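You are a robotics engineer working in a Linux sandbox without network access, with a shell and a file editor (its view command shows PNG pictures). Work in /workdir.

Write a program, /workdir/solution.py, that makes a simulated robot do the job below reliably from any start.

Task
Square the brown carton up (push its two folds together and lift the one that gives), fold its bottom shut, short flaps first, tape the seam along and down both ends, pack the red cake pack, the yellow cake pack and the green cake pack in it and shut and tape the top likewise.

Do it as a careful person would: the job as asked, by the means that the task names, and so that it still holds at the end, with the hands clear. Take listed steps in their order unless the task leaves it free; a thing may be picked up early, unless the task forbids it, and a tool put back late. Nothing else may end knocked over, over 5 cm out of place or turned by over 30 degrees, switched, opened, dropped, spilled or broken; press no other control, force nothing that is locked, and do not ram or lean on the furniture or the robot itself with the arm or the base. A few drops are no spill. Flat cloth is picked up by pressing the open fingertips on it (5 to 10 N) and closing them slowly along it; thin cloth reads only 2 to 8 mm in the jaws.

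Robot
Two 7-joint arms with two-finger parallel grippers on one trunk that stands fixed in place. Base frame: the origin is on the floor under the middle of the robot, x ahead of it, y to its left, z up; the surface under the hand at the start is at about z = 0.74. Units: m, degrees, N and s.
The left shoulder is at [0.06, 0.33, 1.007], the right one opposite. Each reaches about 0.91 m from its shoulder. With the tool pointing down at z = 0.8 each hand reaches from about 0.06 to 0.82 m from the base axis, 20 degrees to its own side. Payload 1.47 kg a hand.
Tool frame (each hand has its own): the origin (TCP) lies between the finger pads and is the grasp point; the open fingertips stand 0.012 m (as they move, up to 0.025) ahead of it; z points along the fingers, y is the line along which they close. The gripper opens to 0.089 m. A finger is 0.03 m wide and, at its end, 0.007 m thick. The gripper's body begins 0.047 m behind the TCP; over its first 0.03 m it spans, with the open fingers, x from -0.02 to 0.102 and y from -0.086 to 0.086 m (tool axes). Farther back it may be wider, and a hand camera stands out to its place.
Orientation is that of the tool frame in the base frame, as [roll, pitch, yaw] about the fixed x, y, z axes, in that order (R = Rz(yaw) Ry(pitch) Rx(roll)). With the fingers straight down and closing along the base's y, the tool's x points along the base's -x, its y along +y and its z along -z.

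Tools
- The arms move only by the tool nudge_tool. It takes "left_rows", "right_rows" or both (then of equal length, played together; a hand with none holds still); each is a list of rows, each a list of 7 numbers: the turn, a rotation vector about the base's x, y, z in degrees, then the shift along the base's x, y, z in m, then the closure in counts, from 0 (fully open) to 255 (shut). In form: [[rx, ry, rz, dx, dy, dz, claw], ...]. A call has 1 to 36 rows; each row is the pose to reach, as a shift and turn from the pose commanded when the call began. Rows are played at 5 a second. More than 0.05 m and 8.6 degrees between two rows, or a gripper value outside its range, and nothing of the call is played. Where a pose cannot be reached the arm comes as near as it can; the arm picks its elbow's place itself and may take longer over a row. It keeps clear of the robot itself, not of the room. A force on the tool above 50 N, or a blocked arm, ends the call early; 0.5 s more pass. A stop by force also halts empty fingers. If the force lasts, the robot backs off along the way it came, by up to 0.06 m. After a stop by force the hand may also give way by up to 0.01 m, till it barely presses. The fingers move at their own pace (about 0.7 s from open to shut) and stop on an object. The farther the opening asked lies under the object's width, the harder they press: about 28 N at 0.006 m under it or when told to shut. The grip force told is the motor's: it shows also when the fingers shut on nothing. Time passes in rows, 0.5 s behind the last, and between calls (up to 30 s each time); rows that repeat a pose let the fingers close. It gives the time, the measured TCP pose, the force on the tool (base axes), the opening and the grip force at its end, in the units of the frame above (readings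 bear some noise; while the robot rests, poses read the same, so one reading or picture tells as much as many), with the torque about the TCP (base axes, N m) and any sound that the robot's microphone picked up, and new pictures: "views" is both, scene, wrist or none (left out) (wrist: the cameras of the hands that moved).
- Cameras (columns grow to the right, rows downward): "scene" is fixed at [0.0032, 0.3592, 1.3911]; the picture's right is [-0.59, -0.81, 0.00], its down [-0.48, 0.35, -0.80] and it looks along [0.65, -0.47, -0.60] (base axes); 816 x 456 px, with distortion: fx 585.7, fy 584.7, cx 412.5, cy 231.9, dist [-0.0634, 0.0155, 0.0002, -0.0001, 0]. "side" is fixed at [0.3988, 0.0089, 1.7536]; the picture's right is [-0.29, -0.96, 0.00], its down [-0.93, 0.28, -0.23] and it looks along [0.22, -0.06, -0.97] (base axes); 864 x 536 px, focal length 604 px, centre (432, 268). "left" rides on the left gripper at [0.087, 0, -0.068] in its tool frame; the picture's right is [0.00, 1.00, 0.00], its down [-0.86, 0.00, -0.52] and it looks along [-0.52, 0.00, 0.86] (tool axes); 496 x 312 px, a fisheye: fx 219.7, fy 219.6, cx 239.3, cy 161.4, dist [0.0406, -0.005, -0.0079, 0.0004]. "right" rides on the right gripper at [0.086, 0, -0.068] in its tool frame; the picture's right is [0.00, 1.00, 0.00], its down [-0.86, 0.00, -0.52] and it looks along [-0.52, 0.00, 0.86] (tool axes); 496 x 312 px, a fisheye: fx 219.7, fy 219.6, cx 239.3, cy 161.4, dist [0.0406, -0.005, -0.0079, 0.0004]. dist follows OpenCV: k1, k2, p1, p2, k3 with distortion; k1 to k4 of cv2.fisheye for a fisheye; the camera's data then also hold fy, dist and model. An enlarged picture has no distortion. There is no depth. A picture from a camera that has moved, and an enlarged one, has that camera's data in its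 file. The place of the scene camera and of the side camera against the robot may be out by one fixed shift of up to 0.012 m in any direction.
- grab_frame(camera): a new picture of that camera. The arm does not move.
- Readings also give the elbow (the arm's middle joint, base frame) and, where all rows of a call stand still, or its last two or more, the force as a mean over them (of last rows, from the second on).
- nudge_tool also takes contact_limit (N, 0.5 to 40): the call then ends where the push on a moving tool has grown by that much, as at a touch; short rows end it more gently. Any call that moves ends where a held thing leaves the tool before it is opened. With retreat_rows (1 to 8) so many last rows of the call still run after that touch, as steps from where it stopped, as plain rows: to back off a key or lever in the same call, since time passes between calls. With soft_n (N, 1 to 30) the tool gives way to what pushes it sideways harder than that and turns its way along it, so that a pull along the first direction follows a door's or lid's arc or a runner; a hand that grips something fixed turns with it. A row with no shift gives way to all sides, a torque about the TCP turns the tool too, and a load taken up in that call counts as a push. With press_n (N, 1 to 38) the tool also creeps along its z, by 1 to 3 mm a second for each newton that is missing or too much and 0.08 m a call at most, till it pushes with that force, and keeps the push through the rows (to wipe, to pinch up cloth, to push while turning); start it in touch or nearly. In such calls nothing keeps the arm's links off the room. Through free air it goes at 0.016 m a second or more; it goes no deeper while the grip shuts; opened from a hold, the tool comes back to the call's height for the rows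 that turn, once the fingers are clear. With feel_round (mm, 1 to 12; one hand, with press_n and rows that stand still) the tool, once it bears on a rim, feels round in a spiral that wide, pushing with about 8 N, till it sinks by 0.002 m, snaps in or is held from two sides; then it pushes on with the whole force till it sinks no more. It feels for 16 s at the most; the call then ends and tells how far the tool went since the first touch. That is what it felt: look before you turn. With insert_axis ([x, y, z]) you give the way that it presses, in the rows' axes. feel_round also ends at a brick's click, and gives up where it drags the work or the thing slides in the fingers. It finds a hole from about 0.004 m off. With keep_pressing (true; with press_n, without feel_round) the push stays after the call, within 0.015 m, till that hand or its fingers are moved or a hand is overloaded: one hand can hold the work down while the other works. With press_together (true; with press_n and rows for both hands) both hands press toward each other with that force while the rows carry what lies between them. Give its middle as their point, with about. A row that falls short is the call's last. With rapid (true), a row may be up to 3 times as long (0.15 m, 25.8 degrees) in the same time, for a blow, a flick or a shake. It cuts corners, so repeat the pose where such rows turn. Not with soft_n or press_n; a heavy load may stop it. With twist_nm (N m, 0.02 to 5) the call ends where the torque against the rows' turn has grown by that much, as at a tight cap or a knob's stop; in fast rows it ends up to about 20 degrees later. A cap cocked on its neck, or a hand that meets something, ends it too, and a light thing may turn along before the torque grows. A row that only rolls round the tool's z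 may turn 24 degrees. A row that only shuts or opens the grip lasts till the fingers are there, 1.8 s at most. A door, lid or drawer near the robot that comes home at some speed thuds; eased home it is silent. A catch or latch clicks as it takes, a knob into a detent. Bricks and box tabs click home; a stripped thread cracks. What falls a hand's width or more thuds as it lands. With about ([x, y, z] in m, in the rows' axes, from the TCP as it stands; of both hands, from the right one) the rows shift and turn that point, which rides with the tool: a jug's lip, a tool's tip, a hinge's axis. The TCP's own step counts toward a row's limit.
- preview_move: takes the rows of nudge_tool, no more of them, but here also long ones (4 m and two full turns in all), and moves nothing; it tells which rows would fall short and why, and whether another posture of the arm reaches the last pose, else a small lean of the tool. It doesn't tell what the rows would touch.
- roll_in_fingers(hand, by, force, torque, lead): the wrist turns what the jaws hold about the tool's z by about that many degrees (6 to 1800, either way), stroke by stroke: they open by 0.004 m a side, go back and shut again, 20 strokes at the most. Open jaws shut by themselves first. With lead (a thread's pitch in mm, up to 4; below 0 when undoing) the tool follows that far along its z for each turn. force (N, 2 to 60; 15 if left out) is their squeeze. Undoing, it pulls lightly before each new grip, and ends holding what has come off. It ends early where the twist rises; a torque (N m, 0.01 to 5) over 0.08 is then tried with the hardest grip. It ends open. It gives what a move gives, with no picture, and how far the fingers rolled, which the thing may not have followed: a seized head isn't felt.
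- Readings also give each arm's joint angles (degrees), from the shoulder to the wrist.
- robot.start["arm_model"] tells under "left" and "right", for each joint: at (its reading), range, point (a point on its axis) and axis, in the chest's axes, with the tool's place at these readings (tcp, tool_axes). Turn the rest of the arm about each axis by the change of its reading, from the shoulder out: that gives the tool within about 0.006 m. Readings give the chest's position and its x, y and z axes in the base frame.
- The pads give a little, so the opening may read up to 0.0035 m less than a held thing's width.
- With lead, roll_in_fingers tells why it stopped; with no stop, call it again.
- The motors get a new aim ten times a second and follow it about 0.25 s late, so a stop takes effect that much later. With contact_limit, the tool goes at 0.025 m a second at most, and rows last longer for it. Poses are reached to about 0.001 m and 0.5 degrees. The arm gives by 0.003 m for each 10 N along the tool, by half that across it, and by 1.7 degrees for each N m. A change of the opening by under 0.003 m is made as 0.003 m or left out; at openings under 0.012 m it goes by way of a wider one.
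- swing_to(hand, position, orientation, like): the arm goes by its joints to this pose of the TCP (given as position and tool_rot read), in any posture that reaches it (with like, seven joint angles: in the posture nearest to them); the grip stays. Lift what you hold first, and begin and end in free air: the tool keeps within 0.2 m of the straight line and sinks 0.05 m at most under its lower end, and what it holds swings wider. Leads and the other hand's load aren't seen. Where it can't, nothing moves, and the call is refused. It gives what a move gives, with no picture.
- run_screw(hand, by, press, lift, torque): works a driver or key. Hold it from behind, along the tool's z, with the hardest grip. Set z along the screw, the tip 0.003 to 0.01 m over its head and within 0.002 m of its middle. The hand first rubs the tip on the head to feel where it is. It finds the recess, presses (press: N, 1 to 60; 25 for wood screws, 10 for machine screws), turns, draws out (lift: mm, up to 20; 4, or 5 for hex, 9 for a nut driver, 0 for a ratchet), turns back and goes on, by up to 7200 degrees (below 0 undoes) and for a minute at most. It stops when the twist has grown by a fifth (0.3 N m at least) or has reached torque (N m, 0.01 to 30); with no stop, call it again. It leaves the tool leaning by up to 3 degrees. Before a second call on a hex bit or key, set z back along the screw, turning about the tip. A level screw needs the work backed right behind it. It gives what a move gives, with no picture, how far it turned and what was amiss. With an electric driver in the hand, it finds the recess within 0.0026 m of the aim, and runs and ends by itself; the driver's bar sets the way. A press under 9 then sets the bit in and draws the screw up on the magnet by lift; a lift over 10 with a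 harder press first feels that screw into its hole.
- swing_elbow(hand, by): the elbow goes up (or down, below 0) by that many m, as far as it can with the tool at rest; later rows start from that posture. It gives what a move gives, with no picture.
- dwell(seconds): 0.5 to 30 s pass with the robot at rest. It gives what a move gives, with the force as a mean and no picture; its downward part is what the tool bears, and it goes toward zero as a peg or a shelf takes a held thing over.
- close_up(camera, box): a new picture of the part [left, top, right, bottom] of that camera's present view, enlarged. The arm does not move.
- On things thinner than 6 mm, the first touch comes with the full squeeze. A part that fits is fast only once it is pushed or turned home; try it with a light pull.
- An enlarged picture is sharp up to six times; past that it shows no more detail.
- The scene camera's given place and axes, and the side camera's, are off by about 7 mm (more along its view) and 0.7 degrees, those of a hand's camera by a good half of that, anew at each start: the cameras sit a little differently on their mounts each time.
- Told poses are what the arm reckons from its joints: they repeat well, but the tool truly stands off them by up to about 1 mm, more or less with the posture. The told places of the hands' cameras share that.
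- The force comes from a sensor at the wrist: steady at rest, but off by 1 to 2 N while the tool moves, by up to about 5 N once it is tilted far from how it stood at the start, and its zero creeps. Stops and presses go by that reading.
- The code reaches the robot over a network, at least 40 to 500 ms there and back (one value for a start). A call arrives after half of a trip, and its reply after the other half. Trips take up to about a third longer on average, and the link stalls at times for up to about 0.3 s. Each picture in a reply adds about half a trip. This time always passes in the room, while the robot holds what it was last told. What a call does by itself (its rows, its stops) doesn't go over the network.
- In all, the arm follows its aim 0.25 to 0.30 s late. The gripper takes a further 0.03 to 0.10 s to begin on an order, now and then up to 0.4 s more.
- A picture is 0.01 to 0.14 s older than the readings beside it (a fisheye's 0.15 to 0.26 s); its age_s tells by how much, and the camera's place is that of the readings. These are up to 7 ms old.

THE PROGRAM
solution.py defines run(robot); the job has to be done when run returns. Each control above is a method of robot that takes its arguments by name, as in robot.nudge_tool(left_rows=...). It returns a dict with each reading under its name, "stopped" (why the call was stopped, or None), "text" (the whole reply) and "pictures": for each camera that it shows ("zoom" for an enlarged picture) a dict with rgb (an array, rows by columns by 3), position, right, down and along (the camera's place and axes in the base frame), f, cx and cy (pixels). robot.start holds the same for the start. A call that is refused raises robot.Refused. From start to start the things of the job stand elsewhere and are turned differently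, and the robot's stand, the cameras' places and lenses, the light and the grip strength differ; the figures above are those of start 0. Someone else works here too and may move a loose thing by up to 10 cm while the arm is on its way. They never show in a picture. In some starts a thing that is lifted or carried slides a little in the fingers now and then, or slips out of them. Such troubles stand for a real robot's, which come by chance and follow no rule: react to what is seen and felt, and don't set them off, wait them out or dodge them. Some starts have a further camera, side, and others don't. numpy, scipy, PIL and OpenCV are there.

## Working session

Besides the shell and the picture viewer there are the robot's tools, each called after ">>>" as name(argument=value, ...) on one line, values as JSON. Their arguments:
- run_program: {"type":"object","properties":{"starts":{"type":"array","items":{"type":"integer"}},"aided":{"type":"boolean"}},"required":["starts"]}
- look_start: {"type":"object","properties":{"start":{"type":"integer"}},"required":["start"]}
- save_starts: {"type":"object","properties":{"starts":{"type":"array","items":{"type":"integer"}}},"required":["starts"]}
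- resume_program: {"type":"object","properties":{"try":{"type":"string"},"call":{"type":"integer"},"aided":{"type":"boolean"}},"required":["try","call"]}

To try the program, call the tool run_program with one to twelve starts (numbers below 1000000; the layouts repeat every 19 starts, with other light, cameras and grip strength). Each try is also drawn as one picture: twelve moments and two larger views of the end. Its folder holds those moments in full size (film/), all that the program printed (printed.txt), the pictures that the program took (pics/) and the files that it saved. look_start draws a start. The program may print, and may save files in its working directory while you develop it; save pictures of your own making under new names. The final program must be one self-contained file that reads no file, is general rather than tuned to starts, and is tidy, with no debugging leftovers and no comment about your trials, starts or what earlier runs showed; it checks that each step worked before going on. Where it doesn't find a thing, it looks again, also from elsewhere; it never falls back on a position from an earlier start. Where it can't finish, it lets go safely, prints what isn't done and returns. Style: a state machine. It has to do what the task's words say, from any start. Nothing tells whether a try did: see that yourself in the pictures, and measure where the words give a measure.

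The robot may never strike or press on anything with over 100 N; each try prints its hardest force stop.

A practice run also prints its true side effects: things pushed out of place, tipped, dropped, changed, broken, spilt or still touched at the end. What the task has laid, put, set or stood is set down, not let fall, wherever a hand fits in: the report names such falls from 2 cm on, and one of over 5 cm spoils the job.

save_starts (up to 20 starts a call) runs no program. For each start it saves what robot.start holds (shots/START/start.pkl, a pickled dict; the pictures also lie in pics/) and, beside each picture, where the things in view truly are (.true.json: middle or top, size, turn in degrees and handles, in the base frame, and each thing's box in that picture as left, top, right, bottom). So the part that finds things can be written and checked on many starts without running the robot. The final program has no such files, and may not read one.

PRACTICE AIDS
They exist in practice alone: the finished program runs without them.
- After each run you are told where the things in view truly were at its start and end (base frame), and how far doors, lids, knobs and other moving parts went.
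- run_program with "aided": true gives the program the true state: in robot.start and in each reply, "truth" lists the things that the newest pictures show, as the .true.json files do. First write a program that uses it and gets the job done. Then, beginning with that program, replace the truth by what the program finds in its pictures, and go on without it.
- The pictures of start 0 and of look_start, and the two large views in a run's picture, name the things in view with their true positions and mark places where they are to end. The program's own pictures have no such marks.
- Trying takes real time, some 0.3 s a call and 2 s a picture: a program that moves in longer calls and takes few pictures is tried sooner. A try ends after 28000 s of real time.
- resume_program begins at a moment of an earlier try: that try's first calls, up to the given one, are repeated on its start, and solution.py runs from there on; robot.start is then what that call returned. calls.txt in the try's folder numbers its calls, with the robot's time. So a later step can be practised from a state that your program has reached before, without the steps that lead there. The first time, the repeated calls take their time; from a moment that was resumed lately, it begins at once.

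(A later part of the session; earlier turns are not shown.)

>>> run_program(starts=[105,106,107,108,109,110,111,112,113,114,115,116])

```text
start 105: the program ran to its end; ended at 1551 s after 811 calls; force stops 0; side effects: none; picture: runs/074_start105/film.png
truly, at the start (base frame, m): brown carton middle [0.495, -0.132, 0.742], turned -22.0 degrees; red cake pack middle [0.407, 0.19, 0.759], turned 179.0 degrees; brown carton inside top [0.48, -0.169, 0.823], turned -22.0 degrees; yellow cake pack middle [0.399, 0.062, 0.759], turned -86.0 degrees; green cake pack middle [0.648, 0.099, 0.759], turned 130.0 degrees; brown carton left bottom flap middle [0.441, -0.199, 0.748], turned to 0.0 degrees (shut 90.0, open 0.0); brown carton left wall middle [0.472, -0.123, 0.748], turned to 2.0 degrees (shut 90.0, open 0.0); brown carton front bottom flap middle [0.463, -0.212, 0.742], turned to 0.0 degrees (shut 90.0, open 0.0); brown carton left top flap middle [0.503, -0.047, 0.748], turned to 0.0 degrees (shut 90.0, open 0.0); brown carton front top flap middle [0.528, -0.052, 0.742], turned to 0.0 degrees (shut 90.0, open 0.0); brown carton back bottom flap middle [0.611, -0.273, 0.751], turned to 0.0 degrees (shut 90.0, open 0.0); brown carton back wall middle [0.643, -0.193, 0.751], turned to 178.0 degrees (shut 90.0, open 0.0); brown carton back top flap middle [0.676, -0.113, 0.751], turned to 0.0 degrees (shut 90.0, open 0.0); brown carton right top flap middle [0.698, -0.126, 0.745], turned to -0.0 degrees (shut 90.0, open 0.0); blue tape gun middle [0.59, -0.49, 0.769], turned 10.0 degrees
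truly, at the end (base frame, m): brown carton middle [0.593, -0.094, 0.787], turned -70.0 degrees; red cake pack middle [0.554, -0.192, 0.766], turned -158.0 degrees; brown carton inside top [0.516, -0.122, 0.748], turned -70.0 degrees; yellow cake pack middle [0.492, -0.051, 0.766], turned 22.0 degrees; green cake pack middle [0.517, -0.122, 0.766], turned -160.0 degrees; brown carton right top flap middle [0.538, -0.187, 0.829], turned to 90.0 degrees (shut 90.0, open 0.0); brown carton left top flap middle [0.495, -0.062, 0.829], turned to 90.0 degrees (shut 90.0, open 0.0); brown carton right wall middle [0.553, -0.224, 0.787], turned to 88.4 degrees (shut 90.0, open 0.0); brown carton left wall middle [0.48, -0.024, 0.787], turned to 88.4 degrees (shut 90.0, open 0.0); brown carton back top flap middle [0.479, -0.14, 0.833], turned to 90.3 degrees (shut 90.0, open 0.0); blue tape gun middle [0.589, -0.489, 0.769], turned 10.0 degrees; brown carton front top flap middle [0.555, -0.108, 0.833], turned to 90.3 degrees (shut 90.0, open 0.0); brown carton left bottom flap middle [0.495, -0.062, 0.745], turned to 89.7 degrees (shut 90.0, open 0.0); brown carton back wall middle [0.441, -0.154, 0.787], turned to 91.6 degrees (shut 90.0, open 0.0); brown carton back bottom flap middle [0.479, -0.14, 0.742], turned to 90.0 degrees (shut 90.0, open 0.0); brown carton front bottom flap middle [0.555, -0.108, 0.742], turned to 90.0 degrees (shut 90.0, open 0.0)
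truly, parts that move: brown carton left bottom flap turns from 90 (shut) to 0 (open) degrees: 0 at the start, 0 to 123.4 on the way, 89.7 at the end; brown carton left wall turns from 90 (shut) to 0 (open) degrees: 2 at the start, 2 to 135 on the way, 88.4 at the end; brown carton front bottom flap turns from 90 (shut) to 0 (open) degrees: 0 at the start, 0 to 90.3 on the way, 90 at the end; brown carton left top flap turns from 90 (shut) to 0 (open) degrees: 0 at the start, 0 to 115.9 on the way, 90 at the end; brown carton front top flap turns from 90 (shut) to 0 (open) degrees: 0 at the start, -39.8 to 90.3 on the way, 90.3 at the end; brown carton back bottom flap turns from 90 (shut) to 0 (open) degrees: 0 at the start, 0 to 90.3 on the way, 90 at the end; brown carton back wall turns from 90 (shut) to 0 (open) degrees: 178 at the start, 45 to 178 on the way, 91.6 at the end; brown carton back top flap turns from 90 (shut) to 0 (open) degrees: 0 at the start, -53.1 to 90.3 on the way, 90.3 at the end
pack: stopped in row 5 (left hand): the held thing left the tool; the commanded pose is now the measured one
The carton is packed, and taped at both ends.

start 106: the program ran to its end; ended at 1651 s after 783 calls; force stops 0; side effects: none; picture: runs/074_start106/film.png
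truly, at the start (base frame, m): brown carton middle [0.516, -0.253, 0.742], turned -75.0 degrees; red cake pack middle [0.475, 0.22, 0.759], turned -20.0 degrees; brown carton inside top [0.478, -0.263, 0.823], turned -75.0 degrees; yellow cake pack middle [0.634, -0.013, 0.759], turned -73.0 degrees; green cake pack middle [0.425, -0.033, 0.759], turned -165.0 degrees; brown carton left bottom flap middle [0.43, -0.249, 0.748], turned to 0.0 degrees (shut 90.0, open 0.0); brown carton front bottom flap middle [0.433, -0.274, 0.742], turned to 0.0 degrees (shut 90.0, open 0.0); brown carton left wall middle [0.51, -0.228, 0.748], turned to 2.0 degrees (shut 90.0, open 0.0); brown carton left top flap middle [0.59, -0.208, 0.748], turned to 0.0 degrees (shut 90.0, open 0.0); brown carton back bottom flap middle [0.473, -0.429, 0.751], turned to 0.0 degrees (shut 90.0, open 0.0); brown carton front top flap middle [0.6, -0.231, 0.742], turned to 0.0 degrees (shut 90.0, open 0.0); brown carton back wall middle [0.556, -0.407, 0.751], turned to 178.0 degrees (shut 90.0, open 0.0); brown carton right bottom flap middle [0.483, -0.452, 0.745], turned to -0.0 degrees (shut 90.0, open 0.0); brown carton right wall middle [0.563, -0.432, 0.745], turned to 2.0 degrees (shut 90.0, open 0.0); brown carton back top flap middle [0.64, -0.386, 0.751], turned to 0.0 degrees (shut 90.0, open 0.0)
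truly, at the end (base frame, m): brown carton middle [0.565, -0.093, 0.787], turned -65.0 degrees; red cake pack middle [0.526, -0.198, 0.766], turned -153.0 degrees; brown carton inside top [0.491, -0.128, 0.748], turned -65.0 degrees; yellow cake pack middle [0.459, -0.06, 0.766], turned 27.0 degrees; green cake pack middle [0.493, -0.13, 0.766], turned 26.0 degrees; brown carton left top flap middle [0.464, -0.07, 0.829], turned to 90.0 degrees (shut 90.0, open 0.0); brown carton right top flap middle [0.519, -0.19, 0.829], turned to 90.0 degrees (shut 90.0, open 0.0); brown carton left wall middle [0.445, -0.033, 0.787], turned to 88.8 degrees (shut 90.0, open 0.0); brown carton right wall middle [0.537, -0.226, 0.787], turned to 88.8 degrees (shut 90.0, open 0.0); brown carton back top flap middle [0.455, -0.149, 0.833], turned to 90.3 degrees (shut 90.0, open 0.0); brown carton front top flap middle [0.528, -0.111, 0.833], turned to 90.3 degrees (shut 90.0, open 0.0); brown carton left bottom flap middle [0.464, -0.07, 0.745], turned to 89.7 degrees (shut 90.0, open 0.0); brown carton back wall middle [0.418, -0.166, 0.787], turned to 91.2 degrees (shut 90.0, open 0.0); brown carton front bottom flap middle [0.528, -0.111, 0.742], turned to 90.0 degrees (shut 90.0, open 0.0); brown carton back bottom flap middle [0.455, -0.149, 0.742], turned to 90.0 degrees (shut 90.0, open 0.0); blue tape gun middle [0.637, -0.602, 0.769], turned 17.0 degrees
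truly, parts that move: brown carton left bottom flap turns from 90 (shut) to 0 (open) degrees: 0 at the start, 0 to 123 on the way, 89.7 at the end; brown carton front bottom flap turns from 90 (shut) to 0 (open) degrees: 0 at the start, 0 to 90.3 on the way, 90 at the end; brown carton left wall turns from 90 (shut) to 0 (open) degrees: 2 at the start, 2 to 135 on the way, 88.8 at the end; brown carton left top flap turns from 90 (shut) to 0 (open) degrees: 0 at the start, 0 to 114.9 on the way, 90 at the end; brown carton back bottom flap turns from 90 (shut) to 0 (open) degrees: 0 at the start, 0 to 90.3 on the way, 90 at the end; brown carton front top flap turns from 90 (shut) to 0 (open) degrees: 0 at the start, -50.6 to 90.3 on the way, 90.3 at the end; brown carton back wall turns from 90 (shut) to 0 (open) degrees: 178 at the start, 45 to 178 on the way, 91.2 at the end; brown carton right bottom flap turns from 90 (shut) to 0 (open) degrees: -0 at the start, -0 to 121 on the way, 89.7 at the end
make_room: the left hand did not meet what it was to press on
The carton is packed, and taped at both ends.

start 107: the program ran to its end; ended at 1380 s after 701 calls; force stops 0; side effects: none; picture: runs/074_start107/film.png
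truly, at the start (base frame, m): brown carton middle [0.52, -0.17, 0.742], turned -90.0 degrees; red cake pack middle [0.412, 0.166, 0.759], turned 98.0 degrees; brown carton inside top [0.48, -0.17, 0.823], turned -90.0 degrees; yellow cake pack middle [0.525, 0.075, 0.759], turned -93.0 degrees; green cake pack middle [0.682, 0.142, 0.759], turned -30.0 degrees; brown carton left bottom flap middle [0.438, -0.145, 0.748], turned to 0.0 degrees (shut 90.0, open 0.0); brown carton front bottom flap middle [0.434, -0.17, 0.742], turned to 0.0 degrees (shut 90.0, open 0.0); brown carton left wall middle [0.52, -0.145, 0.748], turned to 2.0 degrees (shut 90.0, open 0.0); brown carton back bottom flap middle [0.434, -0.33, 0.751], turned to 0.0 degrees (shut 90.0, open 0.0); brown carton back wall middle [0.52, -0.33, 0.751], turned to 178.0 degrees (shut 90.0, open 0.0); brown carton right bottom flap middle [0.437, -0.355, 0.745], turned to -0.0 degrees (shut 90.0, open 0.0); brown carton left top flap middle [0.602, -0.145, 0.748], turned to 0.0 degrees (shut 90.0, open 0.0); brown carton front top flap middle [0.606, -0.17, 0.742], turned to 0.0 degrees (shut 90.0, open 0.0); brown carton right wall middle [0.52, -0.355, 0.745], turned to 2.0 degrees (shut 90.0, open 0.0); brown carton back top flap middle [0.606, -0.33, 0.751], turned to 0.0 degrees (shut 90.0, open 0.0); brown carton right top flap middle [0.602, -0.355, 0.745], turned to -0.0 degrees (shut 90.0, open 0.0)
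truly, at the end (base frame, m): brown carton middle [0.55, -0.115, 0.787], turned -73.0 degrees; red cake pack middle [0.495, -0.215, 0.766], turned 19.0 degrees; brown carton inside top [0.472, -0.139, 0.748], turned -73.0 degrees; yellow cake pack middle [0.454, -0.066, 0.766], turned -161.0 degrees; green cake pack middle [0.473, -0.142, 0.766], turned 17.0 degrees; brown carton right top flap middle [0.491, -0.205, 0.829], turned to 90.0 degrees (shut 90.0, open 0.0); brown carton left top flap middle [0.454, -0.078, 0.829], turned to 90.0 degrees (shut 90.0, open 0.0); brown carton right wall middle [0.505, -0.243, 0.787], turned to 88.3 degrees (shut 90.0, open 0.0); brown carton left wall middle [0.441, -0.039, 0.787], turned to 88.3 degrees (shut 90.0, open 0.0); brown carton front top flap middle [0.511, -0.127, 0.833], turned to 90.3 degrees (shut 90.0, open 0.0); brown carton back top flap middle [0.434, -0.156, 0.833], turned to 90.3 degrees (shut 90.0, open 0.0); brown carton back wall middle [0.395, -0.168, 0.787], turned to 91.7 degrees (shut 90.0, open 0.0); brown carton left bottom flap middle [0.454, -0.078, 0.745], turned to 89.7 degrees (shut 90.0, open 0.0); blue tape gun middle [0.524, -0.589, 0.769], turned -1.0 degrees; brown carton back bottom flap middle [0.434, -0.156, 0.742], turned to 90.0 degrees (shut 90.0, open 0.0); brown carton front bottom flap middle [0.511, -0.127, 0.742], turned to 90.0 degrees (shut 90.0, open 0.0)
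truly, parts that move: brown carton left bottom flap turns from 90 (shut) to 0 (open) degrees: 0 at the start, 0 to 123.3 on the way, 89.7 at the end; brown carton front bottom flap turns from 90 (shut) to 0 (open) degrees: 0 at the start, 0 to 90.3 on the way, 90 at the end; brown carton left wall turns from 90 (shut) to 0 (open) degrees: 2 at the start, 2 to 135 on the way, 88.3 at the end; brown carton back bottom flap turns from 90 (shut) to 0 (open) degrees: 0 at the start, 0 to 90.3 on the way, 90 at the end; brown carton back wall turns from 90 (shut) to 0 (open) degrees: 178 at the start, 45 to 178 on the way, 91.7 at the end; brown carton right bottom flap turns from 90 (shut) to 0 (open) degrees: -0 at the start, -0 to 121 on the way, 89.7 at the end; brown carton left top flap turns from 90 (shut) to 0 (open) degrees: 0 at the start, 0 to 115.2 on the way, 90 at the end; brown carton front top flap turns from 90 (shut) to 0 (open) degrees: 0 at the start, -58.3 to 90.3 on the way, 90.3 at the end
The carton is packed, and taped at both ends.

start 108: the program ran to its end; ended at 1431 s after 758 calls; force stops 0; side effects: none; picture: runs/074_start108/film.png
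truly, at the start (base frame, m): brown carton middle [0.678, -0.198, 0.742], turned -76.0 degrees; red cake pack middle [0.493, 0.042, 0.759], turned 147.0 degrees; brown carton inside top [0.639, -0.207, 0.823], turned -76.0 degrees; yellow cake pack middle [0.661, 0.105, 0.759], turned -113.0 degrees; green cake pack middle [0.806, 0.07, 0.759], turned 41.0 degrees; brown carton left bottom flap middle [0.592, -0.193, 0.748], turned to 0.0 degrees (shut 90.0, open 0.0); brown carton front bottom flap middle [0.594, -0.218, 0.742], turned to 0.0 degrees (shut 90.0, open 0.0); brown carton back bottom flap middle [0.632, -0.374, 0.751], turned to 0.0 degrees (shut 90.0, open 0.0); brown carton left wall middle [0.672, -0.173, 0.748], turned to 2.0 degrees (shut 90.0, open 0.0); brown carton back wall middle [0.715, -0.353, 0.751], turned to 178.0 degrees (shut 90.0, open 0.0)
truly, at the end (base frame, m): brown carton middle [0.595, -0.128, 0.787], turned -72.0 degrees; red cake pack middle [0.542, -0.228, 0.766], turned -161.0 degrees; brown carton inside top [0.517, -0.152, 0.748], turned -72.0 degrees; yellow cake pack middle [0.494, -0.081, 0.766], turned -161.0 degrees; green cake pack middle [0.517, -0.155, 0.766], turned 18.0 degrees; brown carton right top flap middle [0.537, -0.218, 0.829], turned to 90.0 degrees (shut 90.0, open 0.0); brown carton left top flap middle [0.499, -0.091, 0.829], turned to 90.0 degrees (shut 90.0, open 0.0); brown carton right wall middle [0.55, -0.256, 0.787], turned to 88.3 degrees (shut 90.0, open 0.0); brown carton left wall middle [0.485, -0.053, 0.787], turned to 88.3 degrees (shut 90.0, open 0.0); brown carton back top flap middle [0.479, -0.169, 0.833], turned to 90.3 degrees (shut 90.0, open 0.0); brown carton front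 top flap middle [0.556, -0.14, 0.833], turned to 90.3 degrees (shut 90.0, open 0.0); brown carton left bottom flap middle [0.499, -0.091, 0.745], turned to 89.7 degrees (shut 90.0, open 0.0); brown carton back wall middle [0.441, -0.182, 0.787], turned to 91.7 degrees (shut 90.0, open 0.0); brown carton back bottom flap middle [0.479, -0.169, 0.742], turned to 90.0 degrees (shut 90.0, open 0.0); blue tape gun middle [0.672, -0.569, 0.769], turned 1.0 degrees; brown carton front bottom flap middle [0.556, -0.14, 0.742], turned to 90.0 degrees (shut 90.0, open 0.0)
truly, parts that move: brown carton left bottom flap turns from 90 (shut) to 0 (open) degrees: 0 at the start, 0 to 123.1 on the way, 89.7 at the end; brown carton front bottom flap turns from 90 (shut) to 0 (open) degrees: 0 at the start, 0 to 90.3 on the way, 90 at the end; brown carton back bottom flap turns from 90 (shut) to 0 (open) degrees: 0 at the start, 0 to 90.3 on the way, 90 at the end; brown carton left wall turns from 90 (shut) to 0 (open) degrees: 2 at the start, 2 to 135 on the way, 88.3 at the end; brown carton back wall turns from 90 (shut) to 0 (open) degrees: 178 at the start, 45 to 178 on the way, 91.7 at the end; brown carton back top flap turns from 90 (shut) to 0 (open) degrees: 0 at the start, -39.2 to 90.3 on the way, 90.3 at the end; brown carton front top flap turns from 90 (shut) to 0 (open) degrees: 0 at the start, -55.1 to 90.3 on the way, 90.3 at the end; brown carton left top flap turns from 90 (shut) to 0 (open) degrees: 0 at the start, 0 to 115.5 on the way, 90 at the end
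The carton is packed, and taped at both ends.

start 109: the program ran to its end; ended at 1394 s after 763 calls; force stops 0; side effects: none; picture: runs/074_start109/film.png
truly, at the start (base frame, m): brown carton middle [0.646, -0.049, 0.742], turned -98.0 degrees; red cake pack middle [0.542, 0.239, 0.759], turned -134.0 degrees; brown carton inside top [0.606, -0.043, 0.823], turned -98.0 degrees; yellow cake pack middle [0.683, 0.209, 0.759], turned -100.0 degrees; green cake pack middle [0.881, 0.217, 0.759], turned -105.0 degrees; brown carton back bottom flap middle [0.538, -0.195, 0.751], turned to 0.0 degrees (shut 90.0, open 0.0); brown carton front bottom flap middle [0.56, -0.037, 0.742], turned to 0.0 degrees (shut 90.0, open 0.0); brown carton left bottom flap middle [0.567, -0.012, 0.748], turned to 0.0 degrees (shut 90.0, open 0.0); brown carton back wall middle [0.623, -0.207, 0.751], turned to 178.0 degrees (shut 90.0, open 0.0); brown carton left wall middle [0.649, -0.024, 0.748], turned to 2.0 degrees (shut 90.0, open 0.0); brown carton back top flap middle [0.709, -0.219, 0.751], turned to 0.0 degrees (shut 90.0, open 0.0); brown carton left top flap middle [0.731, -0.036, 0.748], turned to 0.0 degrees (shut 90.0, open 0.0); brown carton front top flap middle [0.731, -0.061, 0.742], turned to 0.0 degrees (shut 90.0, open 0.0)
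truly, at the end (base frame, m): brown carton middle [0.677, -0.056, 0.787], turned -72.0 degrees; red cake pack middle [0.629, -0.154, 0.766], turned -161.0 degrees; brown carton inside top [0.599, -0.081, 0.748], turned -72.0 degrees; yellow cake pack middle [0.576, -0.01, 0.766], turned -161.0 degrees; green cake pack middle [0.599, -0.082, 0.766], turned -162.0 degrees; brown carton left top flap middle [0.58, -0.02, 0.829], turned to 90.0 degrees (shut 90.0, open 0.0); brown carton right top flap middle [0.619, -0.146, 0.829], turned to 90.0 degrees (shut 90.0, open 0.0); brown carton left wall middle [0.567, 0.019, 0.787], turned to 88.6 degrees (shut 90.0, open 0.0); brown carton right wall middle [0.632, -0.185, 0.787], turned to 88.6 degrees (shut 90.0, open 0.0); brown carton back top flap middle [0.561, -0.097, 0.833], turned to 90.3 degrees (shut 90.0, open 0.0); brown carton front top flap middle [0.638, -0.069, 0.833], turned to 90.3 degrees (shut 90.0, open 0.0); blue tape gun middle [0.669, -0.458, 0.769], turned 20.0 degrees; brown carton left bottom flap middle [0.58, -0.02, 0.745], turned to 89.7 degrees (shut 90.0, open 0.0); brown carton back wall middle [0.522, -0.11, 0.787], turned to 91.4 degrees (shut 90.0, open 0.0); brown carton back bottom flap middle [0.561, -0.097, 0.742], turned to 90.0 degrees (shut 90.0, open 0.0); brown carton front bottom flap middle [0.638, -0.069, 0.742], turned to 90.0 degrees (shut 90.0, open 0.0)
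truly, parts that move: brown carton back bottom flap turns from 90 (shut) to 0 (open) degrees: 0 at the start, 0 to 90.3 on the way, 90 at the end; brown carton front bottom flap turns from 90 (shut) to 0 (open) degrees: 0 at the start, 0 to 90.3 on the way, 90 at the end; brown carton left bottom flap turns from 90 (shut) to 0 (open) degrees: 0 at the start, 0 to 123.7 on the way, 89.7 at the end; brown carton back wall turns from 90 (shut) to 0 (open) degrees: 178 at the start, 45 to 178 on the way, 91.4 at the end; brown carton left wall turns from 90 (shut) to 0 (open) degrees: 2 at the start, 2 to 135 on the way, 88.6 at the end; brown carton back top flap turns from 90 (shut) to 0 (open) degrees: 0 at the start, -49.6 to 90.3 on the way, 90.3 at the end; brown carton left top flap turns from 90 (shut) to 0 (open) degrees: 0 at the start, 0 to 113.5 on the way, 90 at the end; brown carton front top flap turns from 90 (shut) to 0 (open) degrees: 0 at the start, -47.5 to 90.3 on the way, 90.3 at the end
pack: the green pack is not where it was
pack: the green pack is not where it was
The carton is packed, and taped at both ends.

start 110: the program ran to its end; ended at 1605 s after 771 calls; force stops 0; side effects: none; picture: runs/074_start110/film.png
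truly, at the start (base frame, m): brown carton middle [0.52, -0.198, 0.742], turned -94.0 degrees; red cake pack middle [0.495, -0.014, 0.759], turned -176.0 degrees; brown carton inside top [0.481, -0.195, 0.823], turned -94.0 degrees; yellow cake pack middle [0.548, 0.11, 0.759], turned 83.0 degrees; green cake pack middle [0.773, 0.119, 0.759], turned -114.0 degrees; brown carton left wall middle [0.522, -0.173, 0.748], turned to 2.0 degrees (shut 90.0, open 0.0); brown carton back wall middle [0.508, -0.358, 0.751], turned to 178.0 degrees (shut 90.0, open 0.0); brown carton left top flap middle [0.604, -0.179, 0.748], turned to 0.0 degrees (shut 90.0, open 0.0); brown carton front top flap middle [0.606, -0.205, 0.742], turned to 0.0 degrees (shut 90.0, open 0.0); brown carton back top flap middle [0.594, -0.364, 0.751], turned to 0.0 degrees (shut 90.0, open 0.0); brown carton right wall middle [0.506, -0.383, 0.745], turned to 2.0 degrees (shut 90.0, open 0.0); brown carton left bottom flap middle [0.44, -0.167, 0.748], turned to 0.0 degrees (shut 90.0, open 0.0); brown carton front bottom flap middle [0.434, -0.192, 0.742], turned to 0.0 degrees (shut 90.0, open 0.0); brown carton back bottom flap middle [0.422, -0.351, 0.751], turned to 0.0 degrees (shut 90.0, open 0.0); brown carton right top flap middle [0.589, -0.389, 0.745], turned to -0.0 degrees (shut 90.0, open 0.0); brown carton right bottom flap middle [0.424, -0.377, 0.745], turned to -0.0 degrees (shut 90.0, open 0.0)
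truly, at the end (base frame, m): brown carton middle [0.591, -0.122, 0.787], turned -73.0 degrees; red cake pack middle [0.536, -0.222, 0.766], turned -161.0 degrees; brown carton inside top [0.512, -0.146, 0.748], turned -73.0 degrees; yellow cake pack middle [0.489, -0.076, 0.766], turned 19.0 degrees; green cake pack middle [0.512, -0.15, 0.766], turned -163.0 degrees; brown carton right top flap middle [0.531, -0.213, 0.829], turned to 90.0 degrees (shut 90.0, open 0.0); brown carton left top flap middle [0.495, -0.085, 0.829], turned to 90.0 degrees (shut 90.0, open 0.0); brown carton left wall middle [0.482, -0.047, 0.787], turned to 87.7 degrees (shut 90.0, open 0.0); brown carton right wall middle [0.545, -0.251, 0.787], turned to 87.7 degrees (shut 90.0, open 0.0); brown carton back top flap middle [0.475, -0.164, 0.833], turned to 90.3 degrees (shut 90.0, open 0.0); brown carton front top flap middle [0.552, -0.134, 0.833], turned to 90.3 degrees (shut 90.0, open 0.0); brown carton left bottom flap middle [0.495, -0.085, 0.745], turned to 89.7 degrees (shut 90.0, open 0.0); brown carton back wall middle [0.436, -0.176, 0.787], turned to 92.3 degrees (shut 90.0, open 0.0); blue tape gun middle [0.664, -0.563, 0.769], turned -3.0 degrees; brown carton back bottom flap middle [0.475, -0.164, 0.742], turned to 90.0 degrees (shut 90.0, open 0.0); brown carton front bottom flap middle [0.552, -0.134, 0.742], turned to 90.0 degrees (shut 90.0, open 0.0)
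truly, parts that move: brown carton left wall turns from 90 (shut) to 0 (open) degrees: 2 at the start, 2 to 135 on the way, 87.7 at the end; brown carton back wall turns from 90 (shut) to 0 (open) degrees: 178 at the start, 45 to 178 on the way, 92.3 at the end; brown carton left top flap turns from 90 (shut) to 0 (open) degrees: 0 at the start, 0 to 113.4 on the way, 90 at the end; brown carton front top flap turns from 90 (shut) to 0 (open) degrees: 0 at the start, -48.9 to 90.3 on the way, 90.3 at the end; brown carton back top flap turns from 90 (shut) to 0 (open) degrees: 0 at the start, -47.8 to 90.3 on the way, 90.3 at the end; brown carton right wall turns from 90 (shut) to 0 (open) degrees: 2 at the start, 2 to 135 on the way, 87.7 at the end; brown carton left bottom flap turns from 90 (shut) to 0 (open) degrees: 0 at the start, 0 to 122.9 on the way, 89.7 at the end; brown carton front bottom flap turns from 90 (shut) to 0 (open) degrees: 0 at the start, 0 to 90.3 on the way, 90 at the end
The carton is packed, and taped at both ends.

start 111: the program ran to its end; ended at 1454 s after 727 calls; force stops 0; side effects: none; picture: runs/074_start111/film.png
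truly, at the start (base frame, m): brown carton middle [0.618, -0.069, 0.742], turned -78.0 degrees; red cake pack middle [0.495, 0.146, 0.759], turned 55.0 degrees; brown carton inside top [0.579, -0.077, 0.823], turned -78.0 degrees; yellow cake pack middle [0.64, 0.224, 0.759], turned -105.0 degrees; green cake pack middle [0.778, 0.148, 0.759], turned 38.0 degrees; brown carton front bottom flap middle [0.534, -0.087, 0.742], turned to 0.0 degrees (shut 90.0, open 0.0); brown carton back bottom flap middle [0.567, -0.243, 0.751], turned to 0.0 degrees (shut 90.0, open 0.0); brown carton left bottom flap middle [0.532, -0.062, 0.748], turned to 0.0 degrees (shut 90.0, open 0.0); brown carton right bottom flap middle [0.577, -0.267, 0.745], turned to -0.0 degrees (shut 90.0, open 0.0); brown carton left wall middle [0.613, -0.044, 0.748], turned to 2.0 degrees (shut 90.0, open 0.0); brown carton back wall middle [0.652, -0.225, 0.751], turned to 178.0 degrees (shut 90.0, open 0.0); brown carton right wall middle [0.657, -0.25, 0.745], turned to 2.0 degrees (shut 90.0, open 0.0); brown carton left top flap middle [0.693, -0.027, 0.748], turned to 0.0 degrees (shut 90.0, open 0.0); brown carton front top flap middle [0.703, -0.051, 0.742], turned to 0.0 degrees (shut 90.0, open 0.0); brown carton back top flap middle [0.736, -0.207, 0.751], turned to 0.0 degrees (shut 90.0, open 0.0); brown carton right top flap middle [0.738, -0.232, 0.745], turned to -0.0 degrees (shut 90.0, open 0.0)
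truly, at the end (base frame, m): brown carton middle [0.602, -0.101, 0.787], turned -71.0 degrees; red cake pack middle [0.551, -0.202, 0.766], turned 20.0 degrees; brown carton inside top [0.525, -0.127, 0.748], turned -71.0 degrees; yellow cake pack middle [0.502, -0.056, 0.766], turned -160.0 degrees; green cake pack middle [0.526, -0.13, 0.766], turned 19.0 degrees; brown carton left top flap middle [0.506, -0.066, 0.829], turned to 90.0 degrees (shut 90.0, open 0.0); brown carton right top flap middle [0.546, -0.193, 0.829], turned to 90.0 degrees (shut 90.0, open 0.0); brown carton left wall middle [0.492, -0.028, 0.787], turned to 88.2 degrees (shut 90.0, open 0.0); brown carton right wall middle [0.559, -0.231, 0.787], turned to 88.2 degrees (shut 90.0, open 0.0); brown carton back top flap middle [0.487, -0.145, 0.833], turned to 90.3 degrees (shut 90.0, open 0.0); brown carton front top flap middle [0.564, -0.114, 0.833], turned to 90.3 degrees (shut 90.0, open 0.0); brown carton left bottom flap middle [0.506, -0.066, 0.745], turned to 89.7 degrees (shut 90.0, open 0.0); brown carton back wall middle [0.449, -0.158, 0.787], turned to 91.8 degrees (shut 90.0, open 0.0); blue tape gun middle [0.581, -0.485, 0.769], turned -12.0 degrees; brown carton front bottom flap middle [0.564, -0.114, 0.742], turned to 90.0 degrees (shut 90.0, open 0.0); brown carton back bottom flap middle [0.487, -0.145, 0.742], turned to 90.0 degrees (shut 90.0, open 0.0)
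truly, parts that move: brown carton front bottom flap turns from 90 (shut) to 0 (open) degrees: 0 at the start, 0 to 90.3 on the way, 90 at the end; brown carton back bottom flap turns from 90 (shut) to 0 (open) degrees: 0 at the start, 0 to 90.3 on the way, 90 at the end; brown carton left bottom flap turns from 90 (shut) to 0 (open) degrees: 0 at the start, 0 to 123.2 on the way, 89.7 at the end; brown carton right bottom flap turns from 90 (shut) to 0 (open) degrees: -0 at the start, -0.1 to 121.2 on the way, 89.7 at the end; brown carton left wall turns from 90 (shut) to 0 (open) degrees: 2 at the start, 2 to 135 on the way, 88.2 at the end; brown carton back wall turns from 90 (shut) to 0 (open) degrees: 178 at the start, 45 to 178 on the way, 91.8 at the end; brown carton right wall turns from 90 (shut) to 0 (open) degrees: 2 at the start, 2 to 135 on the way, 88.2 at the end; brown carton left top flap turns from 90 (shut) to 0 (open) degrees: 0 at the start, 0 to 115.6 on the way, 90 at the end
The carton is packed, and taped at both ends.

start 112: the program ran to its end; ended at 1344 s after 703 calls; force stops 0; side effects: none; picture: runs/074_start112/film.png
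truly, at the start (base frame, m): brown carton middle [0.381, -0.052, 0.742], turned -71.0 degrees; red cake pack middle [0.34, 0.148, 0.759], turned -81.0 degrees; brown carton inside top [0.344, -0.065, 0.823], turned -71.0 degrees; yellow cake pack middle [0.519, 0.142, 0.759], turned 78.0 degrees; green cake pack middle [0.642, 0.214, 0.759], turned -120.0 degrees; brown carton left wall middle [0.373, -0.028, 0.748], turned to 2.0 degrees (shut 90.0, open 0.0); brown carton left bottom flap middle [0.295, -0.055, 0.748], turned to 0.0 degrees (shut 90.0, open 0.0); brown carton left top flap middle [0.451, -0.001, 0.748], turned to 0.0 degrees (shut 90.0, open 0.0); brown carton front bottom flap middle [0.3, -0.08, 0.742], turned to 0.0 degrees (shut 90.0, open 0.0); brown carton front top flap middle [0.463, -0.024, 0.742], turned to 0.0 degrees (shut 90.0, open 0.0); brown carton back wall middle [0.434, -0.203, 0.751], turned to 178.0 degrees (shut 90.0, open 0.0); brown carton back bottom flap middle [0.352, -0.231, 0.751], turned to 0.0 degrees (shut 90.0, open 0.0); brown carton back top flap middle [0.515, -0.175, 0.751], turned to 0.0 degrees (shut 90.0, open 0.0); brown carton right wall middle [0.442, -0.227, 0.745], turned to 2.0 degrees (shut 90.0, open 0.0); brown carton right bottom flap middle [0.364, -0.254, 0.745], turned to -0.0 degrees (shut 90.0, open 0.0); brown carton right top flap middle [0.52, -0.2, 0.745], turned to -0.0 degrees (shut 90.0, open 0.0)
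truly, at the end (base frame, m): brown carton middle [0.593, -0.1, 0.787], turned -72.0 degrees; red cake pack middle [0.541, -0.201, 0.766], turned 20.0 degrees; brown carton inside top [0.515, -0.126, 0.748], turned -72.0 degrees; yellow cake pack middle [0.494, -0.054, 0.766], turned 20.0 degrees; green cake pack middle [0.516, -0.128, 0.766], turned -161.0 degrees; brown carton right top flap middle [0.536, -0.191, 0.829], turned to 90.0 degrees (shut 90.0, open 0.0); brown carton left top flap middle [0.496, -0.065, 0.829], turned to 90.0 degrees (shut 90.0, open 0.0); blue tape gun middle [0.517, -0.445, 0.769], turned 20.0 degrees; brown carton right wall middle [0.549, -0.23, 0.787], turned to 88.3 degrees (shut 90.0, open 0.0); brown carton left wall middle [0.482, -0.027, 0.787], turned to 88.3 degrees (shut 90.0, open 0.0); brown carton back top flap middle [0.477, -0.143, 0.833], turned to 90.3 degrees (shut 90.0, open 0.0); brown carton front top flap middle [0.554, -0.113, 0.833], turned to 90.3 degrees (shut 90.0, open 0.0); brown carton left bottom flap middle [0.496, -0.065, 0.745], turned to 89.7 degrees (shut 90.0, open 0.0); brown carton back wall middle [0.439, -0.156, 0.787], turned to 91.7 degrees (shut 90.0, open 0.0); brown carton back bottom flap middle [0.477, -0.143, 0.742], turned to 90.0 degrees (shut 90.0, open 0.0); brown carton front bottom flap middle [0.554, -0.113, 0.742], turned to 90.0 degrees (shut 90.0, open 0.0)
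truly, parts that move: brown carton left wall turns from 90 (shut) to 0 (open) degrees: 2 at the start, 2 to 135 on the way, 88.3 at the end; brown carton left bottom flap turns from 90 (shut) to 0 (open) degrees: 0 at the start, 0 to 124.2 on the way, 89.7 at the end; brown carton left top flap turns from 90 (shut) to 0 (open) degrees: 0 at the start, 0 to 116.2 on the way, 90 at the end; brown carton front bottom flap turns from 90 (shut) to 0 (open) degrees: 0 at the start, 0 to 90.3 on the way, 90 at the end; brown carton front top flap turns from 90 (shut) to 0 (open) degrees: 0 at the start, -40.6 to 90.3 on the way, 90.3 at the end; brown carton back wall turns from 90 (shut) to 0 (open) degrees: 178 at the start, 45 to 178 on the way, 91.7 at the end; brown carton back bottom flap turns from 90 (shut) to 0 (open) degrees: 0 at the start, 0 to 90.3 on the way, 90 at the end; brown carton back top flap turns from 90 (shut) to 0 (open) degrees: 0 at the start, -51.6 to 90.3 on the way, 90.3 at the end
The carton is packed, and taped at both ends.

start 113: the program ran to its end; ended at 1604 s after 862 calls; force stops 0; side effects: none; picture: runs/074_start113/film.png
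truly, at the start (base frame, m): brown carton middle [0.613, -0.194, 0.742], turned -73.0 degrees; red cake pack middle [0.548, 0.057, 0.759], turned 66.0 degrees; brown carton inside top [0.575, -0.206, 0.823], turned -73.0 degrees; yellow cake pack middle [0.725, 0.021, 0.759], turned 19.0 degrees; green cake pack middle [0.701, 0.201, 0.759], turned -115.0 degrees; brown carton left bottom flap middle [0.527, -0.195, 0.748], turned to 0.0 degrees (shut 90.0, open 0.0); brown carton front bottom flap middle [0.53, -0.22, 0.742], turned to 0.0 degrees (shut 90.0, open 0.0); brown carton left wall middle [0.605, -0.17, 0.748], turned to 2.0 degrees (shut 90.0, open 0.0); brown carton back bottom flap middle [0.578, -0.372, 0.751], turned to 0.0 degrees (shut 90.0, open 0.0); brown carton left top flap middle [0.684, -0.146, 0.748], turned to 0.0 degrees (shut 90.0, open 0.0); brown carton front top flap middle [0.695, -0.168, 0.742], turned to 0.0 degrees (shut 90.0, open 0.0); brown carton right bottom flap middle [0.589, -0.395, 0.745], turned to -0.0 degrees (shut 90.0, open 0.0); brown carton back wall middle [0.66, -0.347, 0.751], turned to 178.0 degrees (shut 90.0, open 0.0); brown carton right wall middle [0.668, -0.371, 0.745], turned to 2.0 degrees (shut 90.0, open 0.0); brown carton back top flap middle [0.743, -0.321, 0.751], turned to 0.0 degrees (shut 90.0, open 0.0); brown carton right top flap middle [0.747, -0.346, 0.745], turned to -0.0 degrees (shut 90.0, open 0.0)
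truly, at the end (base frame, m): brown carton middle [0.68, -0.069, 0.787], turned -74.0 degrees; red cake pack middle [0.622, -0.167, 0.766], turned 16.0 degrees; brown carton inside top [0.602, -0.092, 0.748], turned -74.0 degrees; yellow cake pack middle [0.58, -0.018, 0.766], turned 16.0 degrees; green cake pack middle [0.597, -0.093, 0.766], turned -164.0 degrees; brown carton left top flap middle [0.584, -0.029, 0.829], turned to 90.0 degrees (shut 90.0, open 0.0); brown carton right top flap middle [0.62, -0.156, 0.829], turned to 90.0 degrees (shut 90.0, open 0.0); brown carton left wall middle [0.573, 0.01, 0.787], turned to 89.4 degrees (shut 90.0, open 0.0); brown carton right wall middle [0.631, -0.195, 0.787], turned to 89.4 degrees (shut 90.0, open 0.0); brown carton back top flap middle [0.563, -0.104, 0.833], turned to 90.3 degrees (shut 90.0, open 0.0); brown carton front top flap middle [0.641, -0.08, 0.833], turned to 90.3 degrees (shut 90.0, open 0.0); brown carton left bottom flap middle [0.584, -0.029, 0.745], turned to 89.7 degrees (shut 90.0, open 0.0); brown carton back wall middle [0.523, -0.115, 0.787], turned to 90.6 degrees (shut 90.0, open 0.0); brown carton front bottom flap middle [0.641, -0.08, 0.742], turned to 90.0 degrees (shut 90.0, open 0.0); brown carton back bottom flap middle [0.563, -0.104, 0.742], turned to 90.0 degrees (shut 90.0, open 0.0); blue tape gun middle [0.675, -0.544, 0.769], turned 1.0 degrees
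truly, parts that move: brown carton left bottom flap turns from 90 (shut) to 0 (open) degrees: 0 at the start, 0 to 123.6 on the way, 89.7 at the end; brown carton front bottom flap turns from 90 (shut) to 0 (open) degrees: 0 at the start, 0 to 90.3 on the way, 90 at the end; brown carton left wall turns from 90 (shut) to 0 (open) degrees: 2 at the start, 2 to 135 on the way, 89.4 at the end; brown carton back bottom flap turns from 90 (shut) to 0 (open) degrees: 0 at the start, 0 to 90.3 on the way, 90 at the end; brown carton left top flap turns from 90 (shut) to 0 (open) degrees: 0 at the start, 0 to 114.8 on the way, 90 at the end; brown carton front top flap turns from 90 (shut) to 0 (open) degrees: 0 at the start, -58 to 90.3 on the way, 90.3 at the end; brown carton right bottom flap turns from 90 (shut) to 0 (open) degrees: -0 at the start, -0 to 121.7 on the way, 89.7 at the end; brown carton back wall turns from 90 (shut) to 0 (open) degrees: 178 at the start, 45 to 178 on the way, 90.6 at the end
return_gun: stopped (right hand): the held thing left the tool; the commanded pose is now the measured one
The carton is packed, and taped at both ends.

start 114: the program ran to its end; ended at 1358 s after 683 calls; force stops 0; side effects: none; picture: runs/074_start114/film.png
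truly, at the start (base frame, m): brown carton middle [0.583, -0.168, 0.742], turned -117.0 degrees; red cake pack middle [0.583, 0.136, 0.759], turned -107.0 degrees; brown carton inside top [0.547, -0.15, 0.823], turned -117.0 degrees; yellow cake pack middle [0.624, 0.28, 0.759], turned -2.0 degrees; green cake pack middle [0.728, 0.133, 0.759], turned 178.0 degrees; brown carton left bottom flap middle [0.521, -0.108, 0.748], turned to 0.0 degrees (shut 90.0, open 0.0); brown carton front bottom flap middle [0.506, -0.128, 0.742], turned to 0.0 degrees (shut 90.0, open 0.0); brown carton back bottom flap middle [0.433, -0.271, 0.751], turned to 0.0 degrees (shut 90.0, open 0.0); brown carton left wall middle [0.594, -0.145, 0.748], turned to 2.0 degrees (shut 90.0, open 0.0); brown carton right bottom flap middle [0.425, -0.295, 0.745], turned to -0.0 degrees (shut 90.0, open 0.0); brown carton back wall middle [0.51, -0.31, 0.751], turned to 178.0 degrees (shut 90.0, open 0.0); brown carton right wall middle [0.498, -0.332, 0.745], turned to 2.0 degrees (shut 90.0, open 0.0); brown carton left top flap middle [0.668, -0.183, 0.748], turned to 0.0 degrees (shut 90.0, open 0.0); brown carton front top flap middle [0.66, -0.207, 0.742], turned to 0.0 degrees (shut 90.0, open 0.0); brown carton back top flap middle [0.587, -0.349, 0.751], turned to 0.0 degrees (shut 90.0, open 0.0); brown carton right top flap middle [0.572, -0.37, 0.745], turned to -0.0 degrees (shut 90.0, open 0.0)
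truly, at the end (base frame, m): brown carton middle [0.574, -0.119, 0.787], turned -73.0 degrees; red cake pack middle [0.52, -0.219, 0.766], turned -161.0 degrees; yellow cake pack middle [0.478, -0.071, 0.766], turned 19.0 degrees; green cake pack middle [0.496, -0.147, 0.766], turned -163.0 degrees; brown carton left top flap middle [0.478, -0.082, 0.829], turned to 90.0 degrees (shut 90.0, open 0.0); brown carton right top flap middle [0.514, -0.21, 0.829], turned to 90.0 degrees (shut 90.0, open 0.0); brown carton left wall middle [0.465, -0.044, 0.787], turned to 87.6 degrees (shut 90.0, open 0.0); brown carton right wall middle [0.527, -0.248, 0.787], turned to 87.6 degrees (shut 90.0, open 0.0); brown carton back top flap middle [0.458, -0.161, 0.833], turned to 90.3 degrees (shut 90.0, open 0.0); brown carton front top flap middle [0.535, -0.131, 0.833], turned to 90.3 degrees (shut 90.0, open 0.0); brown carton left bottom flap middle [0.478, -0.082, 0.745], turned to 89.7 degrees (shut 90.0, open 0.0); brown carton back wall middle [0.419, -0.173, 0.787], turned to 92.4 degrees (shut 90.0, open 0.0); blue tape gun middle [0.685, -0.491, 0.769], turned 0.0 degrees; brown carton back bottom flap middle [0.458, -0.161, 0.742], turned to 90.0 degrees (shut 90.0, open 0.0); brown carton front bottom flap middle [0.535, -0.131, 0.742], turned to 90.0 degrees (shut 90.0, open 0.0)
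truly, parts that move: brown carton left bottom flap turns from 90 (shut) to 0 (open) degrees: 0 at the start, 0 to 115.1 on the way, 89.7 at the end; brown carton front bottom flap turns from 90 (shut) to 0 (open) degrees: 0 at the start, -1.5 to 90.3 on the way, 90 at the end; brown carton back bottom flap turns from 90 (shut) to 0 (open) degrees: 0 at the start, -1.5 to 90.3 on the way, 90 at the end; brown carton left wall turns from 90 (shut) to 0 (open) degrees: 2 at the start, 2 to 135 on the way, 87.6 at the end; brown carton right bottom flap turns from 90 (shut) to 0 (open) degrees: -0 at the start, -0 to 125.5 on the way, 89.7 at the end; brown carton back wall turns from 90 (shut) to 0 (open) degrees: 178 at the start, 45 to 178 on the way, 92.4 at the end; brown carton right wall turns from 90 (shut) to 0 (open) degrees: 2 at the start, 2 to 135 on the way, 87.6 at the end; brown carton left top flap turns from 90 (shut) to 0 (open) degrees: 0 at the start, 0 to 114.5 on the way, 90 at the end
The carton is packed, and taped at both ends.

start 115: the program ran to its end; ended at 1534 s after 719 calls; force stops 0; side effects: none; picture: runs/074_start115/film.png
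truly, at the start (base frame, m): brown carton middle [0.53, -0.092, 0.742], turned -103.0 degrees; red cake pack middle [0.536, 0.259, 0.759], turned -130.0 degrees; brown carton inside top [0.492, -0.083, 0.823], turned -103.0 degrees; yellow cake pack middle [0.485, 0.116, 0.759], turned -160.0 degrees; green cake pack middle [0.713, 0.077, 0.759], turned -153.0 degrees; brown carton back top flap middle [0.578, -0.267, 0.751], turned to 0.0 degrees (shut 90.0, open 0.0); brown carton back wall middle [0.494, -0.248, 0.751], turned to 178.0 degrees (shut 90.0, open 0.0); brown carton front top flap middle [0.614, -0.112, 0.742], turned to 0.0 degrees (shut 90.0, open 0.0); brown carton left top flap middle [0.616, -0.087, 0.748], turned to 0.0 degrees (shut 90.0, open 0.0); brown carton back bottom flap middle [0.41, -0.228, 0.751], turned to 0.0 degrees (shut 90.0, open 0.0); brown carton left wall middle [0.536, -0.068, 0.748], turned to 2.0 degrees (shut 90.0, open 0.0); brown carton front bottom flap middle [0.446, -0.072, 0.742], turned to 0.0 degrees (shut 90.0, open 0.0); brown carton left bottom flap middle [0.456, -0.049, 0.748], turned to 0.0 degrees (shut 90.0, open 0.0); blue tape gun middle [0.637, -0.571, 0.769], turned 22.0 degrees; leaflet middle [0.944, -0.25, 0.873], turned -85.0 degrees
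truly, at the end (base frame, m): brown carton middle [0.563, -0.113, 0.787], turned -74.0 degrees; red cake pack middle [0.504, -0.213, 0.766], turned -162.0 degrees; brown carton inside top [0.484, -0.135, 0.748], turned -74.0 degrees; yellow cake pack middle [0.465, -0.064, 0.766], turned -162.0 degrees; green cake pack middle [0.485, -0.138, 0.766], turned -164.0 degrees; brown carton left top flap middle [0.468, -0.074, 0.829], turned to 90.0 degrees (shut 90.0, open 0.0); brown carton right top flap middle [0.502, -0.202, 0.829], turned to 90.0 degrees (shut 90.0, open 0.0); brown carton left wall middle [0.455, -0.036, 0.787], turned to 87.7 degrees (shut 90.0, open 0.0); brown carton right wall middle [0.515, -0.241, 0.787], turned to 87.7 degrees (shut 90.0, open 0.0); brown carton front top flap middle [0.524, -0.124, 0.833], turned to 90.3 degrees (shut 90.0, open 0.0); brown carton back top flap middle [0.446, -0.153, 0.833], turned to 90.3 degrees (shut 90.0, open 0.0); brown carton left bottom flap middle [0.468, -0.074, 0.745], turned to 89.7 degrees (shut 90.0, open 0.0); brown carton back wall middle [0.407, -0.164, 0.787], turned to 92.3 degrees (shut 90.0, open 0.0); brown carton front bottom flap middle [0.524, -0.124, 0.742], turned to 90.0 degrees (shut 90.0, open 0.0); brown carton back bottom flap middle [0.446, -0.153, 0.742], turned to 90.0 degrees (shut 90.0, open 0.0); blue tape gun middle [0.637, -0.57, 0.769], turned 21.0 degrees
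truly, parts that move: brown carton back top flap turns from 90 (shut) to 0 (open) degrees: 0 at the start, -41.7 to 90.3 on the way, 90.3 at the end; brown carton back wall turns from 90 (shut) to 0 (open) degrees: 178 at the start, 45 to 178 on the way, 92.3 at the end; brown carton front top flap turns from 90 (shut) to 0 (open) degrees: 0 at the start, -54.6 to 90.3 on the way, 90.3 at the end; brown carton left top flap turns from 90 (shut) to 0 (open) degrees: 0 at the start, 0 to 114.8 on the way, 90 at the end; brown carton back bottom flap turns from 90 (shut) to 0 (open) degrees: 0 at the start, 0 to 90.3 on the way, 90 at the end; brown carton left wall turns from 90 (shut) to 0 (open) degrees: 2 at the start, 2 to 135 on the way, 87.7 at the end; brown carton front bottom flap turns from 90 (shut) to 0 (open) degrees: 0 at the start, 0 to 90.3 on the way, 90 at the end; brown carton left bottom flap turns from 90 (shut) to 0 (open) degrees: 0 at the start, 0 to 123 on the way, 89.7 at the end
return_gun: stopped (right hand): the held thing left the tool; the commanded pose is now the measured one
The carton is packed, and taped at both ends.

start 116: the program ran to its end; ended at 1412 s after 709 calls; force stops 0; side effects: none; picture: runs/074_start116/film.png
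truly, at the start (base frame, m): brown carton middle [0.546, -0.002, 0.742], turned -95.0 degrees; red cake pack middle [0.411, 0.177, 0.759], turned -67.0 degrees; brown carton inside top [0.507, 0.001, 0.823], turned -95.0 degrees; yellow cake pack middle [0.543, 0.265, 0.759], turned -52.0 degrees; green cake pack middle [0.768, 0.278, 0.759], turned -2.0 degrees; brown carton left bottom flap middle [0.466, 0.03, 0.748], turned to 0.0 degrees (shut 90.0, open 0.0); brown carton front bottom flap middle [0.46, 0.005, 0.742], turned to 0.0 degrees (shut 90.0, open 0.0); brown carton back bottom flap middle [0.447, -0.154, 0.751], turned to 0.0 degrees (shut 90.0, open 0.0); brown carton left wall middle [0.548, 0.023, 0.748], turned to 2.0 degrees (shut 90.0, open 0.0); brown carton back wall middle [0.533, -0.162, 0.751], turned to 178.0 degrees (shut 90.0, open 0.0); brown carton left top flap middle [0.63, 0.016, 0.748], turned to 0.0 degrees (shut 90.0, open 0.0); brown carton front top flap middle [0.632, -0.01, 0.742], turned to 0.0 degrees (shut 90.0, open 0.0); brown carton back top flap middle [0.619, -0.169, 0.751], turned to 0.0 degrees (shut 90.0, open 0.0); brown carton right top flap middle [0.613, -0.194, 0.745], turned to -0.0 degrees (shut 90.0, open 0.0); leaflet middle [0.829, -0.02, 0.873], turned -109.0 degrees
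truly, at the end (base frame, m): brown carton middle [0.572, -0.118, 0.787], turned -71.0 degrees; red cake pack middle [0.523, -0.219, 0.766], turned -159.0 degrees; yellow cake pack middle [0.471, -0.074, 0.766], turned -159.0 degrees; green cake pack middle [0.495, -0.147, 0.766], turned 19.0 degrees; brown carton left top flap middle [0.475, -0.084, 0.829], turned to 90.0 degrees (shut 90.0, open 0.0); brown carton right top flap middle [0.516, -0.21, 0.829], turned to 90.0 degrees (shut 90.0, open 0.0); brown carton left wall middle [0.461, -0.046, 0.787], turned to 88.1 degrees (shut 90.0, open 0.0); brown carton right wall middle [0.53, -0.248, 0.787], turned to 88.1 degrees (shut 90.0, open 0.0); blue tape gun middle [0.596, -0.462, 0.769], turned -18.0 degrees; brown carton back top flap middle [0.457, -0.162, 0.833], turned to 90.3 degrees (shut 90.0, open 0.0); brown carton front top flap middle [0.534, -0.131, 0.833], turned to 90.3 degrees (shut 90.0, open 0.0); brown carton left bottom flap middle [0.475, -0.084, 0.745], turned to 89.7 degrees (shut 90.0, open 0.0); brown carton back wall middle [0.419, -0.176, 0.787], turned to 91.9 degrees (shut 90.0, open 0.0); brown carton back bottom flap middle [0.457, -0.162, 0.742], turned to 90.0 degrees (shut 90.0, open 0.0); brown carton front bottom flap middle [0.534, -0.131, 0.742], turned to 90.0 degrees (shut 90.0, open 0.0); leaflet middle [0.829, -0.02, 0.873], turned -109.0 degrees
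truly, parts that move: brown carton left bottom flap turns from 90 (shut) to 0 (open) degrees: 0 at the start, 0 to 123.5 on the way, 89.7 at the end; brown carton front bottom flap turns from 90 (shut) to 0 (open) degrees: 0 at the start, 0 to 90.3 on the way, 90 at the end; brown carton back bottom flap turns from 90 (shut) to 0 (open) degrees: 0 at the start, 0 to 90.3 on the way, 90 at the end; brown carton left wall turns from 90 (shut) to 0 (open) degrees: 2 at the start, 2 to 135 on the way, 88.1 at the end; brown carton back wall turns from 90 (shut) to 0 (open) degrees: 178 at the start, 45 to 178 on the way, 91.9 at the end; brown carton left top flap turns from 90 (shut) to 0 (open) degrees: 0 at the start, 0 to 114.7 on the way, 90 at the end; brown carton front top flap turns from 90 (shut) to 0 (open) degrees: 0 at the start, -37.7 to 90.3 on the way, 90.3 at the end; brown carton back top flap turns from 90 (shut) to 0 (open) degrees: 0 at the start, -54.7 to 90.3 on the way, 90.3 at the end
pack: the fingers do not go down round the red pack
The carton is packed, and taped at both ends.
```

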